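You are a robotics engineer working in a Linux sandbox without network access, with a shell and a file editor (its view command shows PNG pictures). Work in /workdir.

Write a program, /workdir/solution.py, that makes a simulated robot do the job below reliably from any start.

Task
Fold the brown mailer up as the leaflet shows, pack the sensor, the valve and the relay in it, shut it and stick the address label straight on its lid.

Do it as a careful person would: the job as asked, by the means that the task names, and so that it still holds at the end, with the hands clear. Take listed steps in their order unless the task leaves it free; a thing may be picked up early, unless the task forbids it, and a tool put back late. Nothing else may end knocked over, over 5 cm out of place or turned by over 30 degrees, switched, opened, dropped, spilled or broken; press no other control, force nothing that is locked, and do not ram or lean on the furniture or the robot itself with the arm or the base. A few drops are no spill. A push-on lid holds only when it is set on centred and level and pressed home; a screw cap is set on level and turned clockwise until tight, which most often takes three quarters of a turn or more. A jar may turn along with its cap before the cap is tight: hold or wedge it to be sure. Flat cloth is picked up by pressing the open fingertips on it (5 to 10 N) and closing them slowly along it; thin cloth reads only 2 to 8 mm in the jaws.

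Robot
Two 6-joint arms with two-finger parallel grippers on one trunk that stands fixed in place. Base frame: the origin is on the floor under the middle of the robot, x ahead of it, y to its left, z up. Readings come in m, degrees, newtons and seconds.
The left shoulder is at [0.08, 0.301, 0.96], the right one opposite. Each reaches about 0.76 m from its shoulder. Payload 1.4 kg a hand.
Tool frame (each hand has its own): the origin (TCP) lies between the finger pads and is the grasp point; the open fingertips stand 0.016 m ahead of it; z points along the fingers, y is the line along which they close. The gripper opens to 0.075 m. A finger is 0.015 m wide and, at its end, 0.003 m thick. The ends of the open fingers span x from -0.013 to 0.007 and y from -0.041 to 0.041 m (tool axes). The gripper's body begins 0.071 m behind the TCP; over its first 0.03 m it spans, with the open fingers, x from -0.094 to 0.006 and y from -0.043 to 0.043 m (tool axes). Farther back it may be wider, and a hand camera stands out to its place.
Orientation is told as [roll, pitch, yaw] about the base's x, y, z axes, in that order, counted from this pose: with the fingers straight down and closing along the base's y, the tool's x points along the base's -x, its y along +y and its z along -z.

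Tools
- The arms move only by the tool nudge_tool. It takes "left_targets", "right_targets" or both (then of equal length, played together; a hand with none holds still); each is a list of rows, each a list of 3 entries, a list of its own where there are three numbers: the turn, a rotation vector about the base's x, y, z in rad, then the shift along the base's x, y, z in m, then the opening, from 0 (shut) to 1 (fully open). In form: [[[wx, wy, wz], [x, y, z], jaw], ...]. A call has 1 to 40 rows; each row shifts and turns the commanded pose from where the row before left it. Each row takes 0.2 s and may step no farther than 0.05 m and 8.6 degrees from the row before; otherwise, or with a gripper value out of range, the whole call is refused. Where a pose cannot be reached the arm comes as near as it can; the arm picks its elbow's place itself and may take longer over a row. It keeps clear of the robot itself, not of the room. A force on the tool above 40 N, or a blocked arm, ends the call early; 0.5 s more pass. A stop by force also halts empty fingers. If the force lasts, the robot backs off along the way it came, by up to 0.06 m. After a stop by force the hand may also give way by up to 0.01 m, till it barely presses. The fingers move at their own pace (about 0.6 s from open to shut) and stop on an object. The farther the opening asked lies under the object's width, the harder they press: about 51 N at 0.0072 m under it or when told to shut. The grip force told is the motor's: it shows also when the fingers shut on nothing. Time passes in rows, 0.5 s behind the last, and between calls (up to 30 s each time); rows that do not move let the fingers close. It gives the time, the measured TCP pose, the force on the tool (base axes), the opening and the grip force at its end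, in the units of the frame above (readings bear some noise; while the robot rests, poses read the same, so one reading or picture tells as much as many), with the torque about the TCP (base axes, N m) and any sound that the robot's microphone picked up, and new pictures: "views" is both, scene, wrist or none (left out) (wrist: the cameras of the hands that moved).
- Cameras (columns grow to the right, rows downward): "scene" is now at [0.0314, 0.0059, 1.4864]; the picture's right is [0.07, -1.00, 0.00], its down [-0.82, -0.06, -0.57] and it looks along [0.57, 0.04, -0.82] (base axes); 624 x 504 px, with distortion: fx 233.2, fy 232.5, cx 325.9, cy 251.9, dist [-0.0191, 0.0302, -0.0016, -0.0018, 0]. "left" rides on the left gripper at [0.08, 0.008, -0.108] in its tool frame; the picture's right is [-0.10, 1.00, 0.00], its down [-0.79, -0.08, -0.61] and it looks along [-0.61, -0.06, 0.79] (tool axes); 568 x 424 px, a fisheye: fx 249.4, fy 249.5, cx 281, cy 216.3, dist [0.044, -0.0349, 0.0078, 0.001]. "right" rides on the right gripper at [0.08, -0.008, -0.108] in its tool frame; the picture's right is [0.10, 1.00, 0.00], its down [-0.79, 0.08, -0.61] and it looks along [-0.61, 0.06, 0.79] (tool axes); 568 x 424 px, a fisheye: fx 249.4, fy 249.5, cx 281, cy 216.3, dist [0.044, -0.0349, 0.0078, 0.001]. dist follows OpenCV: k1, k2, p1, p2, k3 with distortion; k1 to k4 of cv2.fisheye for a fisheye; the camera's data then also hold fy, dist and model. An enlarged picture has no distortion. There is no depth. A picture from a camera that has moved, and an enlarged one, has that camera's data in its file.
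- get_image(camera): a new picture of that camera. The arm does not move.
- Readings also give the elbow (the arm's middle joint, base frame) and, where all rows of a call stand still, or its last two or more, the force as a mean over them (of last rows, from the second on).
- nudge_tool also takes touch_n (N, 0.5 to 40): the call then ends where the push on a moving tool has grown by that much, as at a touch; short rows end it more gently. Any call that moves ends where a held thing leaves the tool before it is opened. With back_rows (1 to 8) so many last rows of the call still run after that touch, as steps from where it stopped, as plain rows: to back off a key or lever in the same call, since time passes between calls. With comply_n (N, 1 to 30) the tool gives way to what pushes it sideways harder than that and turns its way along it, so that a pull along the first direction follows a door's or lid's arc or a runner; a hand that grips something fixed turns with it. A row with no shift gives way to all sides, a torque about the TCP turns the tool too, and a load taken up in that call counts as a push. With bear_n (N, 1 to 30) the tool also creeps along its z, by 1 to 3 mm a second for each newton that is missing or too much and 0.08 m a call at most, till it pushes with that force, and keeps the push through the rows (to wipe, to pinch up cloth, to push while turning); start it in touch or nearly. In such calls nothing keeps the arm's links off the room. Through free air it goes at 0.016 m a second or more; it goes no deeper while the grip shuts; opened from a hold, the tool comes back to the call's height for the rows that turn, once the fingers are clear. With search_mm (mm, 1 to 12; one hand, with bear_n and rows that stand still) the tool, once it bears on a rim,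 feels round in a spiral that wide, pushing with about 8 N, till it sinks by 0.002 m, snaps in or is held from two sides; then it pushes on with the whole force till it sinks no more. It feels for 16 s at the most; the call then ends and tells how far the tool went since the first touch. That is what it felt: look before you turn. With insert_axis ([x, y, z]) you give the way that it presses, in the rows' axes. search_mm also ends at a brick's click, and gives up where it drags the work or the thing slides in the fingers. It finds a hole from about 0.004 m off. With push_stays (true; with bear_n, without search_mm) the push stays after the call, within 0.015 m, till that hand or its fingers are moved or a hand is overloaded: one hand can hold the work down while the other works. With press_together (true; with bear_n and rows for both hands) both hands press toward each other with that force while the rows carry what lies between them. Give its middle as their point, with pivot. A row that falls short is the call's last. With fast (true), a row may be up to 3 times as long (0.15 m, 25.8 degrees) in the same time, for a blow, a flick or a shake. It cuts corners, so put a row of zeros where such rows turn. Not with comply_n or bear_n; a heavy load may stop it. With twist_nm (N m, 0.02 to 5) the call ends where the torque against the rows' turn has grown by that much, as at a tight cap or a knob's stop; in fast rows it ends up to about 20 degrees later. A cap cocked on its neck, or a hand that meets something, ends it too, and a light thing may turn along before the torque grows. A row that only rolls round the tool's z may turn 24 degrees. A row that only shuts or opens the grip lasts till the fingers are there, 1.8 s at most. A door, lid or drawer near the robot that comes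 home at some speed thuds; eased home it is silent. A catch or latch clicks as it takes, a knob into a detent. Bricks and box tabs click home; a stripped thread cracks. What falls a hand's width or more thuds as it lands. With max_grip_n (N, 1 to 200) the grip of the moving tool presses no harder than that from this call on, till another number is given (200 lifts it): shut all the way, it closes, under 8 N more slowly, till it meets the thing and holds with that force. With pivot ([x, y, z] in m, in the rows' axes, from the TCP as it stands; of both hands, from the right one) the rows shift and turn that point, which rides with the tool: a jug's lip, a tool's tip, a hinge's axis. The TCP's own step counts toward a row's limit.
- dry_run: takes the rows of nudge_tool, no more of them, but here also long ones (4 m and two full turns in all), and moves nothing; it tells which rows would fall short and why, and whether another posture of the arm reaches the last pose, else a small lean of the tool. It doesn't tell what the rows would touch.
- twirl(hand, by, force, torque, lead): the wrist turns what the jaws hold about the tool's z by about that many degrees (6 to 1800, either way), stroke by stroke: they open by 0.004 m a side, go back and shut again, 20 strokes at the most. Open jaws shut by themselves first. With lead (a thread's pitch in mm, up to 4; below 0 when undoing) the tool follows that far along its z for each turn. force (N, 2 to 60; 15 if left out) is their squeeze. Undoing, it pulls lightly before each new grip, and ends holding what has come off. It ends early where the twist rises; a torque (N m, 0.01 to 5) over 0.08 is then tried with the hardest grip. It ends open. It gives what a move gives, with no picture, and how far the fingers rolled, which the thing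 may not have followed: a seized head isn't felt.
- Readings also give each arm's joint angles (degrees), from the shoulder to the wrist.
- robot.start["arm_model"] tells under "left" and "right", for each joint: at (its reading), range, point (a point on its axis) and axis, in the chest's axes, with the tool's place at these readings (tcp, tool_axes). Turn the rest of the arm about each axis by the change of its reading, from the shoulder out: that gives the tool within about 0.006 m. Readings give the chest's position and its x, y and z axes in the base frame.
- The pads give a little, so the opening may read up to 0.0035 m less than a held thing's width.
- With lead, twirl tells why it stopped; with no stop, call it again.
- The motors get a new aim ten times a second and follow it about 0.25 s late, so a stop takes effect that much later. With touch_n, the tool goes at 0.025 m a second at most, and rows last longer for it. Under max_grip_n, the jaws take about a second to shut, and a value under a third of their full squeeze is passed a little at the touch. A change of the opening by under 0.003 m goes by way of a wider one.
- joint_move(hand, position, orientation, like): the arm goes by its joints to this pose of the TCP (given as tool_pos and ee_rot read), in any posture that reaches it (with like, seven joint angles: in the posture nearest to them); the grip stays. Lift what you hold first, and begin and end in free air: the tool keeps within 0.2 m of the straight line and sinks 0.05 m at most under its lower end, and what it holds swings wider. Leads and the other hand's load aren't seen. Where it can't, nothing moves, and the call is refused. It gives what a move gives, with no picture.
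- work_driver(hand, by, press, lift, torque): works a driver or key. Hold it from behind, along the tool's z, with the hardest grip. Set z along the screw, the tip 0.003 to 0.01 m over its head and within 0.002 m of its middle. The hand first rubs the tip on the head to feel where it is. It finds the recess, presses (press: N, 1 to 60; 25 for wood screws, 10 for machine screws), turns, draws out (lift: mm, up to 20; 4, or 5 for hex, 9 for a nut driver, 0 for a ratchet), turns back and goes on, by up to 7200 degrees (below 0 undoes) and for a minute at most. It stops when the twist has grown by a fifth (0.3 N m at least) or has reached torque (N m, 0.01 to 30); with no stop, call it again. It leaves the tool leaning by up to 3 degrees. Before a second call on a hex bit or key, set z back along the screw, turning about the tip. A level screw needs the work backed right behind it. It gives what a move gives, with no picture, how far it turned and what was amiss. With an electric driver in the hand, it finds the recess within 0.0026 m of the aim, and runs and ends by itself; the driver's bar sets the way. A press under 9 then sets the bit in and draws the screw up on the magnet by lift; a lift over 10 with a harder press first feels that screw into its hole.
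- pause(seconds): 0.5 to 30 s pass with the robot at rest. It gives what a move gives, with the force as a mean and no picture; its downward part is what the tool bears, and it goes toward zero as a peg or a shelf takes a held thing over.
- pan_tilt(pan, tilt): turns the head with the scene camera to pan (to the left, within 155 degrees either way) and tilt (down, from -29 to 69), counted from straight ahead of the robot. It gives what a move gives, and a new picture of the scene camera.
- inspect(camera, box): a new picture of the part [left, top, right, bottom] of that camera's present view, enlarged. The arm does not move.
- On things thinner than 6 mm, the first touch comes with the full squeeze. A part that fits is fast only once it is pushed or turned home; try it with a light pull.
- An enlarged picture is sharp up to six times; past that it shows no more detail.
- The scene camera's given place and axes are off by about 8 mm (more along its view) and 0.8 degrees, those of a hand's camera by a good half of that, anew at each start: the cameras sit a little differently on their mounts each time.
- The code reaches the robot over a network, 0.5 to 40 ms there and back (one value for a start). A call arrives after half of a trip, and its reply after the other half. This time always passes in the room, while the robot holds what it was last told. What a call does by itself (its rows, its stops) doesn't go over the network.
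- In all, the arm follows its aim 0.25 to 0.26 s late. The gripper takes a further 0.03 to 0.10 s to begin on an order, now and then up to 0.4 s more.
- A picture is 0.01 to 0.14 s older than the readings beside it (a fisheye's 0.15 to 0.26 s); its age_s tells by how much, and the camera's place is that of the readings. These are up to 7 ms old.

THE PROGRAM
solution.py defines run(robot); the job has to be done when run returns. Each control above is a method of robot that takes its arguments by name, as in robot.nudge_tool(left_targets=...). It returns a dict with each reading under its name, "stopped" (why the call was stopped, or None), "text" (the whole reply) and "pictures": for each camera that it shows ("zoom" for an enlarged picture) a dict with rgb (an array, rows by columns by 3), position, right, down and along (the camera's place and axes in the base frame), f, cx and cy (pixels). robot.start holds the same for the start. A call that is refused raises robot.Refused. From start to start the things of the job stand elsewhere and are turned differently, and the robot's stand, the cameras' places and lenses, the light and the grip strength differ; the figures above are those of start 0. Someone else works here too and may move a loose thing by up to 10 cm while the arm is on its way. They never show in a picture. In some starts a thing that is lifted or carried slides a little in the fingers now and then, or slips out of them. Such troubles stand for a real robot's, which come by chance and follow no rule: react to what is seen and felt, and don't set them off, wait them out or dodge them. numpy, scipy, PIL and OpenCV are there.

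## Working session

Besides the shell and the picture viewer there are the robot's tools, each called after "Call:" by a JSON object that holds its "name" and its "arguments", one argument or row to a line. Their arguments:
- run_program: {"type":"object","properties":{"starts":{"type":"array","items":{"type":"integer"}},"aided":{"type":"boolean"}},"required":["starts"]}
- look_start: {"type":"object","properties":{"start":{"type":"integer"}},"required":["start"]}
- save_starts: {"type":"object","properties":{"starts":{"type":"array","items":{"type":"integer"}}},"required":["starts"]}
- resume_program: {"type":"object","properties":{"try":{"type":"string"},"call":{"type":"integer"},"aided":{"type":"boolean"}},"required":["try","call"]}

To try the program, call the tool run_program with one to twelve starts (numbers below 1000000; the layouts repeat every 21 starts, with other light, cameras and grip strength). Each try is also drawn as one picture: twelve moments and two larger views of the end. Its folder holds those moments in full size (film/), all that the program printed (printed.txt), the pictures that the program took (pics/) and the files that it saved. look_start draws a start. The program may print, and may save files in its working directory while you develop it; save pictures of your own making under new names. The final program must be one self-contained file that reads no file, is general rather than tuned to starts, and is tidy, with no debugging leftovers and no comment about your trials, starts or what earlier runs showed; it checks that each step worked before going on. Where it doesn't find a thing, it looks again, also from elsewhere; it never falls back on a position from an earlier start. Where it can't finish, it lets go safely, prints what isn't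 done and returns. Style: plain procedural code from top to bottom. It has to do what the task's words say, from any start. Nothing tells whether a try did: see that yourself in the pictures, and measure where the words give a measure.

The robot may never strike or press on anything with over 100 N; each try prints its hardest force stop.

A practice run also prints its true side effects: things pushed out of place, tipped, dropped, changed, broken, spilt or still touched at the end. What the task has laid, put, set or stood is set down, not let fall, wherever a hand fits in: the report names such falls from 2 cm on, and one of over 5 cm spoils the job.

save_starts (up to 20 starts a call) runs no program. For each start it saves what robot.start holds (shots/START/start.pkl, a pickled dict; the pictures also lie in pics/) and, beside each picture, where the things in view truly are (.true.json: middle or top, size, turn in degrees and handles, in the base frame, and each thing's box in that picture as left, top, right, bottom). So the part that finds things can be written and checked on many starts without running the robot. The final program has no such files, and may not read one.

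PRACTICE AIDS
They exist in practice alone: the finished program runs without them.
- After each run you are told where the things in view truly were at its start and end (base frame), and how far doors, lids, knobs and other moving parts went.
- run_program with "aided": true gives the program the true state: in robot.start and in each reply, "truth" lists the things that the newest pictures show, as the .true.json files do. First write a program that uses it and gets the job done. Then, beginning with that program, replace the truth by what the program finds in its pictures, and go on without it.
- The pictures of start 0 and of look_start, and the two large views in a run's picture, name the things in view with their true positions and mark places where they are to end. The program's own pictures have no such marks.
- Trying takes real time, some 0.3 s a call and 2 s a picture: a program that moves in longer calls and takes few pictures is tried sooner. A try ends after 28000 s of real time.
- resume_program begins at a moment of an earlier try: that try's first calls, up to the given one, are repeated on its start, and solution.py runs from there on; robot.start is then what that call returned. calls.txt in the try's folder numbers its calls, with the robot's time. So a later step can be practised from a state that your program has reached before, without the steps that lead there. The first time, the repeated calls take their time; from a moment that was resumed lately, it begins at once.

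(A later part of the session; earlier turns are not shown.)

View /workdir/scratch/m.png

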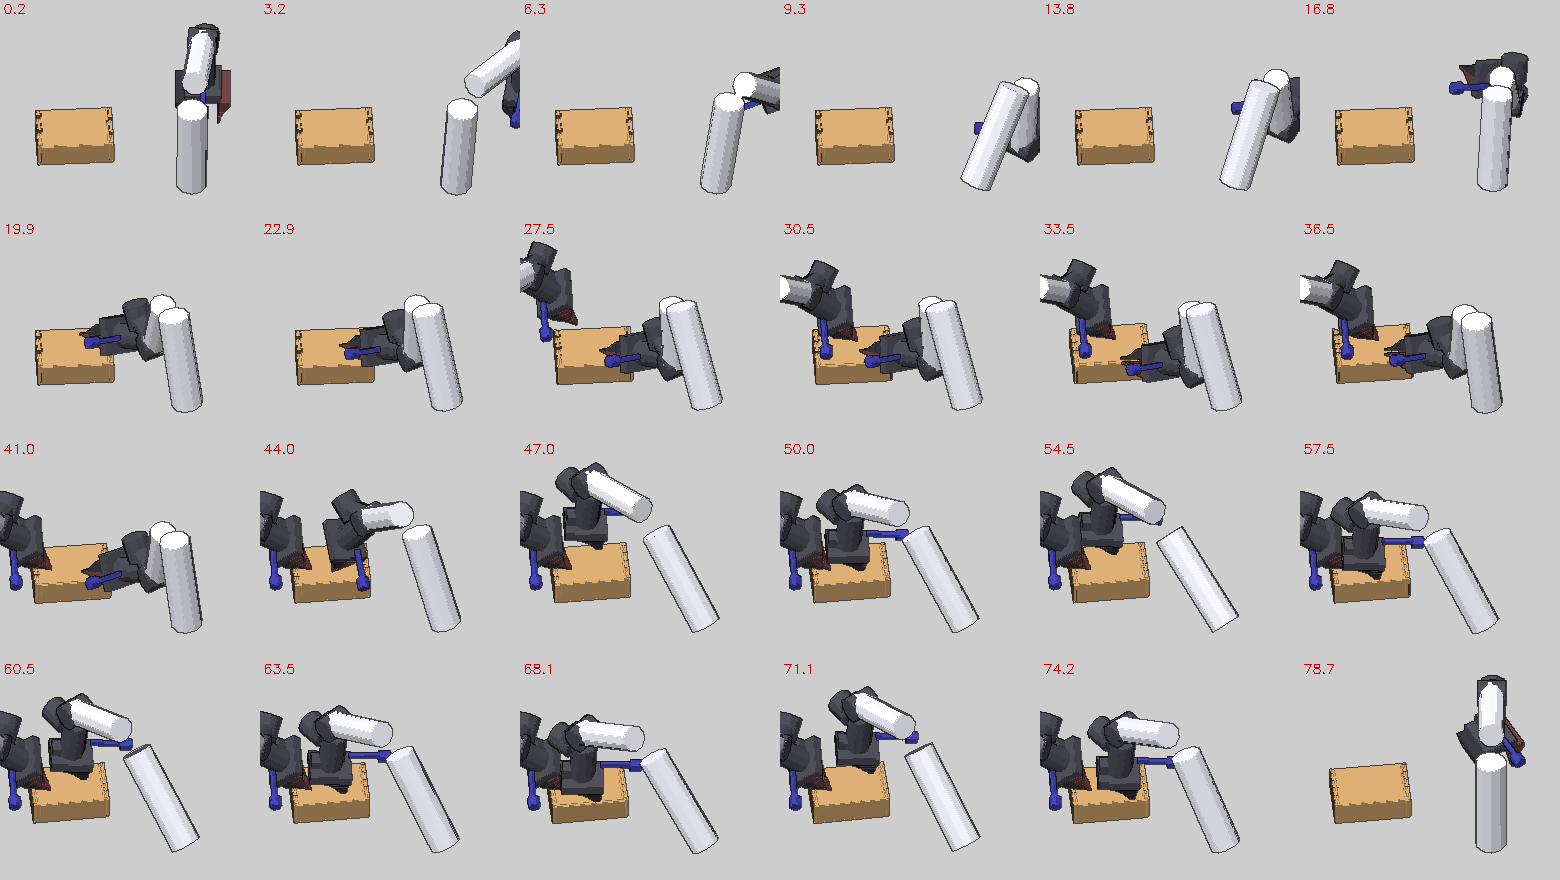

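```bash
cd /workdir; ls src dev; wc -l src/*.py; cat src/a_base.py src/b_model.py src/d_move.py
```

```text
dev:
L.py
body.py
cal1.py
cal2.py
core0.py
core1.py
core2.py
dbg.py
e1.py
e10.py
e11.py
e12.py
e13.py
e14.py
e15.py
e16.py
e17.py
e18.py
e19.py
e2.py
e20.py
e21.py
e22.py
e23.py
e24.py
e25.py
e26.py
e27.py
e28.py
e29.py
e3.py
e4.py
e5.py
e6.py
e7.py
e8.py
e9.py
fit1.py
fl2.sh
flt.sh
go.py
go2.py
guard.py
handview.py
kin.py
lay.py
mk.sh
mont.py
o.py
rect.py
replay.py
sur.py
t1.py
t2.py
t29.py
t3.py
tops.py

src:
a_base.py
b_model.py
c_see.py
d_move.py
e_find.py
f_fold.py
h_lid.py
i_label.py
  114 src/a_base.py
   97 src/b_model.py
  182 src/c_see.py
  184 src/d_move.py
  179 src/e_find.py
  317 src/f_fold.py
  164 src/h_lid.py
  149 src/i_label.py
 1386 total
import re

import numpy as np
import cv2
from scipy.optimize import least_squares
from scipy.spatial.transform import Rotation

# Lengths are in mm, angles in degrees, forces in N. A pose is a 4 x 4 matrix.

TABLE = 740.0
SIDE = {'left': 1, 'right': -1}
S = {}


# ---------------------------------------------------------------- geometry

def sin(a):
    return np.sin(np.radians(a))


def cos(a):
    return np.cos(np.radians(a))


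def unit(v):
    v = np.asarray(v, float)
    return v / (np.linalg.norm(v, axis=-1, keepdims=True) + 1e-12)


def shift(*p):
    T = np.eye(4)
    T[:3, 3] = np.ravel(p)
    return T


def turn(axis, angle, about=(0, 0, 0)):
    """The pose that turns by angle round the axis through a point."""
    T = np.eye(4)
    T[:3, :3] = cv2.Rodrigues(unit(axis) * np.radians(angle))[0]
    T[:3, 3] = about - T[:3, :3] @ about
    return T


def twist(v):
    """The pose made of a shift v[:3] and a rotation vector v[3:]."""
    return shift(v[:3]) @ turn(v[3:], np.linalg.norm(v[3:]))


def rotvec(T):
    return np.degrees(Rotation.from_matrix(T[:3, :3]).as_rotvec())


def inv(T):
    return np.linalg.inv(T)


def at(T, p):
    return np.asarray(p, float) @ T[:3, :3].T + T[:3, 3]


def flat_pose(x, y, yaw, z=TABLE):
    return shift(x, y, z) @ turn(Z, yaw)


def heading(T):
    return np.degrees(np.arctan2(T[1, 0], T[0, 0]))


def wrap(a, period=360):
    return (a + period / 2) % period - period / 2


X, Y, Z = np.eye(3)
DOWN = np.diag([-1.0, 1, -1, 1])


# ---------------------------------------------------------------- the arms' joints

def chain(h, q):
    """A point on each joint's axis, the axes, and the tool's pose."""
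    s = SIDE[h]
    base = shift(60, 300 * s, 960) @ turn(Z, -s * q[0])
    upper = base @ shift(20, 0, 0) @ turn(Y, q[1])
    fore = upper @ shift(0, 0, 264) @ turn(Y, q[2] - 90)
    wrist = fore @ shift(245, 0, 60) @ turn(Y, q[3] - 90)
    hand = wrist @ shift(0, 0, -74) @ turn(X, s * (q[4] - 90)) @ turn(Z, s * q[5]) @ DOWN
    points = np.array([T[:3, 3] for T in (base, upper, fore, wrist, hand, hand)])
    axes = np.array([-s * Z, base[:3, 1], base[:3, 1], base[:3, 1], s * wrist[:3, 0], -s * hand[:3, 2]])
    return points, axes, hand @ shift(44, 0, 166.3)


def forward(h, q):
    return chain(h, q)[2]


def joints_for(h, T):
    s = SIDE[h]
    w = at(T, [-44, 0, -166.3]) - [60, 300 * s, 960]
    yaw = np.degrees(np.arctan2(w[1], w[0]))
    pitch, roll, spin = Rotation.from_matrix((turn(Z, -yaw) @ T @ DOWN)[:3, :3]).as_euler('YXZ', degrees=True)
    v = np.array([np.hypot(w[0], w[1]) - 20 + 74 * sin(pitch), w[2] + 74 * cos(pitch)])
    fore = np.hypot(245, 60)
    bend = np.degrees(np.arccos(np.clip((v @ v - 264 ** 2 - fore ** 2) / (2 * 264 * fore), -1, 1)))
    q2 = np.degrees(np.arctan2(v[0], v[1]) - np.arctan2(fore * sin(bend), 264 + fore * cos(bend)))
    q3 = bend + np.degrees(np.arctan2(60, 245))
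    return np.array([-s * yaw, q2, q3, pitch + 180 - q2 - q3, s * roll + 90, s * spin])


def read_pose(h, reply):
    T = shift(1000 * np.array(reply[h + '_tool_pos']))
    T[:3, :3] = Rotation.from_euler('xyz', reply[h + '_ee_rot'], degrees=True).as_matrix()
    return T @ DOWN


# ---------------------------------------------------------------- the mailer
# Its own axes: the origin is under the middle of the floor, x runs along the front wall, y toward the lid.

CARD = 3.0


def mirrored(half):
    return half + [(-x, y) for x, y in half[::-1]]


def make_panels():
    """For each panel: its parent, a point of its crease, the crease's direction, and its outline in the flat blank."""
    notch = [(11 * cos(a), -124 + 11 * sin(a)) for a in (0, 25, 50, 75)]
    ear = [(90, 62.5), (141, 62.5), (144, 66), (144, 107), (120, 120.5), (90, 120.5)]
    wing = [(82.7, 126), (95, 128), (108, 136), (123, 153), (138, 176), (138, 214.5), (82.7, 233)]
    panels = {
        'floor': (None, (0, 0), X, mirrored([(93, -59), (93, 59)])),
        'front': ('floor', (0, -59), -X, mirrored([(90, -59), (90, -124)] + notch)),
        'back': ('floor', (0, 59), X, mirrored([(90, 59), (90, 124)])),
        'lid': ('back', (0, 124), X, mirrored([(82.7, 124), (82.7, 239)])),
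        'tuck': ('lid', (0, 239), X, mirrored([(77.5, 239), (77.5, 281), (72, 294), (60, 299)]))}
    for s, n in ((-1, 'L'), (1, 'R')):
        for name, parent, x, outline in (
                ('front ear', 'front', 90, [(x, -y) for x, y in ear]),
                ('back ear', 'back', 90, ear),
                ('wing', 'lid', 82.7, wing),
                ('outer', 'floor', 93, [(93, -59), (99, -60.5), (158.5, -60.5), (158.5, 60.5), (99, 60.5), (93, 59)]),
                ('top', 'outer' + n, 158.5, [(158.5, -56.5), (165, -56.5), (165, 56.5), (158.5, 56.5)]),
                ('inner', 'top' + n, 165, [(165, -56.5), (227.7, -53.7), (227.7, -43), (230.5, -43), (230.5, -20),
                                          (227.7, -20), (227.7, 20), (230.5, 20), (230.5, 43), (227.7, 43),
                                          (227.7, 53.7), (165, 56.5)])):
            panels[name + n] = (parent, (s * x, 0), -s * Y, [(s * x, y) for x, y in outline])
    return panels


PANELS = make_panels()


def panel_poses(folds):
    """Where the folds take each panel of the flat blank."""
    poses = {None: np.eye(4)}
    for name, (parent, point, axis, _) in PANELS.items():
        poses[name] = poses[parent] @ turn(axis, folds.get(name, 0), np.array([*point, CARD / 2]))
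    return poses


def make_rims():
    """Points along the outline of both faces of each panel, with the outline's direction."""
    rims = {}
    for name, (_, _, _, outline) in PANELS.items():
        corners = np.array(outline, float)
        points, ways = [], []
        for a, b in zip(corners, np.roll(corners, -1, 0)):
            n = int(np.linalg.norm(b - a) / 4) + 1
            points += [a + (b - a) * k / n for k in range(n)]
            ways += [unit(b - a) * (k > 0) for k in range(n)]
        rims[name] = (np.array([[(*p, z) for p in points] for z in (0, CARD)]), np.array([(*w, 0) for w in ways]))
    return rims


def make_lines():
    """The dark lines on the inner face (creases, cuts and slots): their panel, the folds that spoil them, and points."""
    lines = [('floor', ['front'], (-85, -59), (85, -59)), ('floor', ['back'], (-85, 59), (85, 59)),
             ('back', ['lid'], (-78, 124), (78, 124)), ('lid', ['tuck'], (-73, 239), (73, 239))]
    for s, n in ((-1, 'L'), (1, 'R')):
        lines.append(('lid', ['wing' + n], (82.7 * s, 132), (82.7 * s, 228)))
        for t, wall in ((-1, 'front'), (1, 'back')):
            lines += [('floor', ['outer' + n], (86.7 * s, 22 * t), (86.7 * s, 41 * t)),
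                      (wall, [wall + ' ear' + n], (90 * s, 67 * t), (90 * s, 117 * t)),
                      ('floor', [wall, wall + ' ear' + n, 'outer' + n], (100 * s, 61.5 * t), (138 * s, 61.5 * t))]
    return [(panel, spoil, np.linspace((*a, CARD), (*b, CARD), int(np.hypot(*np.subtract(a, b)) / 4)))
            for panel, spoil, a, b in lines]


def make_flat():
    """The flat blank as a picture of panel numbers, 1 mm a pixel, with its origin at (250, 150)."""
    flat = np.zeros((470, 500), np.float32)
    for i, (_, _, _, outline) in enumerate(PANELS.values()):
        cv2.fillPoly(flat, [np.round(np.add(outline, (250, 150))).astype(np.int32)], i + 1)
    return flat


RIMS, LINES, FLAT = make_rims(), make_lines(), make_flat()


def hidden(points, eye, poses):
    """Which points a panel hides from the eye; all in the mailer's axes."""
    covered = np.zeros(len(points), bool)
    for i, name in enumerate(PANELS):
        T = shift(0, 0, -CARD / 2) @ inv(poses[name])
        p, e = at(T, points), at(T, eye)
        crossing = p + (e - p) * (p[:, 2:] / (p[:, 2:] - e[2] + 1e-9))
        u, v = np.clip(crossing[:, :2] + (250, 150), 0, (499, 469)).round().astype(int).T
        covered |= (p[:, 2] * e[2] < 0) & (abs(p[:, 2]) > 2.5) & (FLAT[v, u] == i + 1)
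    return covered


# ---------------------------------------------------------------- moving the arms

LOW = np.array([-148, -88, 15, -88, 2, -118.0])
HIGH = np.array([173, 118, 175, 88, 178, 118.0])
STIFFNESS = np.radians([80, 80, 80, 10, 10, 10]) * 1000  # N mm a degree
FRICTION = np.array([0.35, 1.15, 0.9, 0.85, 0.65, 0.62])  # degrees by which a joint trails its command
TIP = np.array([0, 0, 16.0])
OPEN = 75.0


class Failed(Exception):
    """A step did not work."""


def call(name, **arguments):
    reply = getattr(S['robot'], name)(**arguments)
    if 'left_tool_pos' in reply:
        S['reply'] = reply
    return reply


def begin(robot):
    S.update(robot=robot, reply=robot.start, box=np.eye(4), folds={}, scene=np.eye(4))
    for h in SIDE:
        T = read_pose(h, robot.start)
        S[h] = dict(command=T, q=joints_for(h, T), lead=np.zeros(6), offsets=np.zeros(6), local=np.zeros(6),
                    trim=np.zeros(6), jaw=OPEN, way=way(T), mount=MOUNT[h])


def read_joints(h):
    return joints_for(h, read_pose(h, S['reply']))


def tool_pose(h):
    """Where the hand truly is."""
    return twist_at(forward(h, read_joints(h) + S[h]['offsets']), S[h]['local'])


def twist_at(T, v):
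    """A tool pose shifted by v[:3] and turned by v[3:] about its tip, in base axes."""
    return shift(v[:3]) @ turn(v[3:], np.linalg.norm(v[3:]), at(T, TIP)) @ T


def gap(h):
    return 1000 * S['reply'][h + '_finger_gap']


def way(pose, point=TIP, force=(0, 0, 0), jaw=None, free=False):
    """A pose to pass, with the force that the tool's point is to push with; a free one is reached joint by joint."""
    return dict(pose=pose, point=np.array(point, float), force=np.array(force, float), jaw=jaw, free=free)


def aim(place, fingers, closing, point=TIP, force=(0, 0, 0), frame=None, **more):
    """The way that puts a point of the tool at a place; everything is given in the mailer's axes or another frame."""
    frame = S['box'] if frame is None else frame
    z = unit(fingers)
    y = unit(closing - z * (z @ closing))
    T = np.eye(4)
    T[:3, :3] = np.column_stack([np.cross(y, z), y, z])
    return way(frame @ shift(place) @ T @ shift(-np.array(point)), point, frame[:3, :3] @ force, **more)


def shifted(w, by=(0, 0, 0), force=None, frame=None, **more):
    """The same way, moved along the mailer's axes or with another force."""
    R = (S['box'] if frame is None else frame)[:3, :3]
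    return {**w, 'pose': shift(R @ by) @ w['pose'], 'force': w['force'] if force is None else R @ force,
            'jaw': None, 'free': False, **more}


def margin(h, pose):
    """By how many degrees the joints stay inside their ranges."""
    q = joints_for(h, pose) - S[h]['offsets']
    return min((q - LOW).min(), (HIGH - q).min(), q[2] - 20)


def roomy(h, pose):
    """Whether the arm takes a pose with room to spare at its joints, over the table and before the trunk."""
    outmost = np.vstack([chain(h, joints_for(h, pose))[0][3:5], at(pose, [[88, 0, -120], [-96, 45, -70], [-96, -45, -70]])])
    return margin(h, pose) > 4 and all(z > TABLE + 25 and (abs(y) > 230 or x > (205 if z < 1010 else 185)) for x, y, z in outmost)


def between(h, a, b, step):
    """The ways of single rows from a to b."""
    start, end = at(a['pose'], b['point']), at(b['pose'], b['point'])
    spin = rotvec(b['pose'] @ inv(a['pose']))
    qa, qb = joints_for(h, a['pose']), joints_for(h, b['pose'])
    angle = np.linalg.norm(qb - qa) if b['free'] else np.linalg.norm(spin)
    n = int(max(np.linalg.norm(end - start) / step, angle / min(7.5, 0.6 * step),
                np.linalg.norm(b['force'] - a['force']) / 2.5)) + 1
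    ways = []
    for t in np.arange(1, n + 1) / n:
        pose = (forward(h, qa + t * (qb - qa)) if b['free'] else
                shift(t * (end - start)) @ turn(spin, t * np.linalg.norm(spin), start) @ a['pose'])
        ways.append({**b, 'pose': pose, 'force': a['force'] + t * (b['force'] - a['force'])})
    return ways


def command_for(h, w):
    """The command that brings the soft, rubbing joints to a way."""
    arm = S[h]
    q = joints_for(h, twist_at(w['pose'], arm['trim'] - arm['local'])) - arm['offsets']
    arm['lead'] = np.clip(arm['lead'] + 8 * (q - arm['q']), -FRICTION, FRICTION)
    arm['q'], arm['way'] = q, w
    points, axes, T = chain(h, q)
    load = np.cross(axes, at(T, w['point']) - points) @ w['force'] / STIFFNESS
    return forward(h, np.clip(q + arm['lead'] + load, LOW + 0.5, HIGH - 0.5))


def move(step=30, rest=0, options=None, **ways):
    """Takes one or both hands along their ways, by about step mm a row; two hands keep in time way by way."""
    goals = []
    for i in range(max(map(len, ways.values()))):
        paths = {h: between(h, S[h]['way'], w[i], step) if i < len(w) else [S[h]['way']] for h, w in ways.items()}
        n = max(map(len, paths.values()))
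        for k in range(n):
            goals.append({})
            for h, path in paths.items():
                w = path[-(-(k + 1) * len(path) // n) - 1]
                S[h]['jaw'] = S[h]['jaw'] if w['jaw'] is None else w['jaw']
                goals[-1][h] = command_for(h, w), S[h]['jaw']
    return play(goals + goals[-1:] * rest, options or {})


def play(goals, options):
    """Sends the hands through commanded poses and openings, and returns all that the robot said."""
    said = ''
    while goals:
        rows, reached = {h: [] for h in goals[0]}, []
        command = {h: S[h]['command'] for h in rows}
        for i, goal in enumerate(goals):
            steps = {h: np.r_[(T - command[h])[:3, 3], rotvec(T @ inv(command[h]))] for h, (T, _) in goal.items()}
            parts = int(max(max(np.linalg.norm(v[:3]) / 49, np.linalg.norm(v[3:]) / 8.5) for v in steps.values())) + 1
            if len(reached) + parts > 40:
                break
            for _ in range(parts):
                for h, v in steps.items():
                    rows[h].append([list(np.radians(v[3:] / parts)), list(v[:3] / parts / 1000), goal[h][1] / OPEN])
                    command[h] = shift(v[:3] / parts) @ turn(v[3:], np.linalg.norm(v[3:]) / parts, command[h][:3, 3]) @ command[h]
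                reached.append((i, dict(command)))
        reply = call('nudge_tool', **{h + '_targets': r for h, r in rows.items()}, **options)
        said += reply['text']
        cut = re.search(r'(?:stopped in|as the arm can:) row (\d+)', reply['text'])
        done, command = reached[int(cut[1]) - 1 if cut else -1]
        for h in rows:
            S[h]['command'] = read_pose(h, reply) if reply['stopped'] else command[h]
        if reply['stopped'] and 'held thing left' not in reply['stopped'] or 'out of reach' in reply['text']:
            raise Failed('a move ended short: ' + (reply['stopped'] or re.search('out of reach.*', reply['text'])[0]))
        goals = goals[done + 1:]
    return said


def miss(h):
    """How far the tool's point is from its way, in the mailer's axes."""
    w = S[h]['way']
    return S['box'][:3, :3].T @ (at(tool_pose(h), w['point']) - at(w['pose'], w['point']))


def where(h, point=None):
    """The place of a point of the tool in the mailer's axes."""
    return at(inv(S['box']) @ tool_pose(h), S[h]['way']['point'] if point is None else point)


def settle(h, axes=(1, 1, 1), close=0.8, tries=3):
    """Corrects the command till the hand is on its way along the given axes of the mailer."""
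    for _ in range(tries):
        off = S['box'][:3, :3] @ (miss(h) * axes)
        tilt = rotvec(tool_pose(h) @ inv(S[h]['way']['pose']))
        if np.linalg.norm(off) < close:
            return
        S[h]['trim'] = np.clip(S[h]['trim'] - 0.7 * np.r_[off, tilt], -25, 25)
        move(**{h: [S[h]['way']]})


def travel(**ways):
    """Takes hands through free air."""
    for h in ways:
        S[h]['trim'] = np.zeros(6)
    move(step=45, **{h: [{**w, 'free': True} for w in path] for h, path in ways.items()})


def parked(h):
    return way(shift(270, 400 * SIDE[h], 960) @ DOWN, jaw=OPEN)
```

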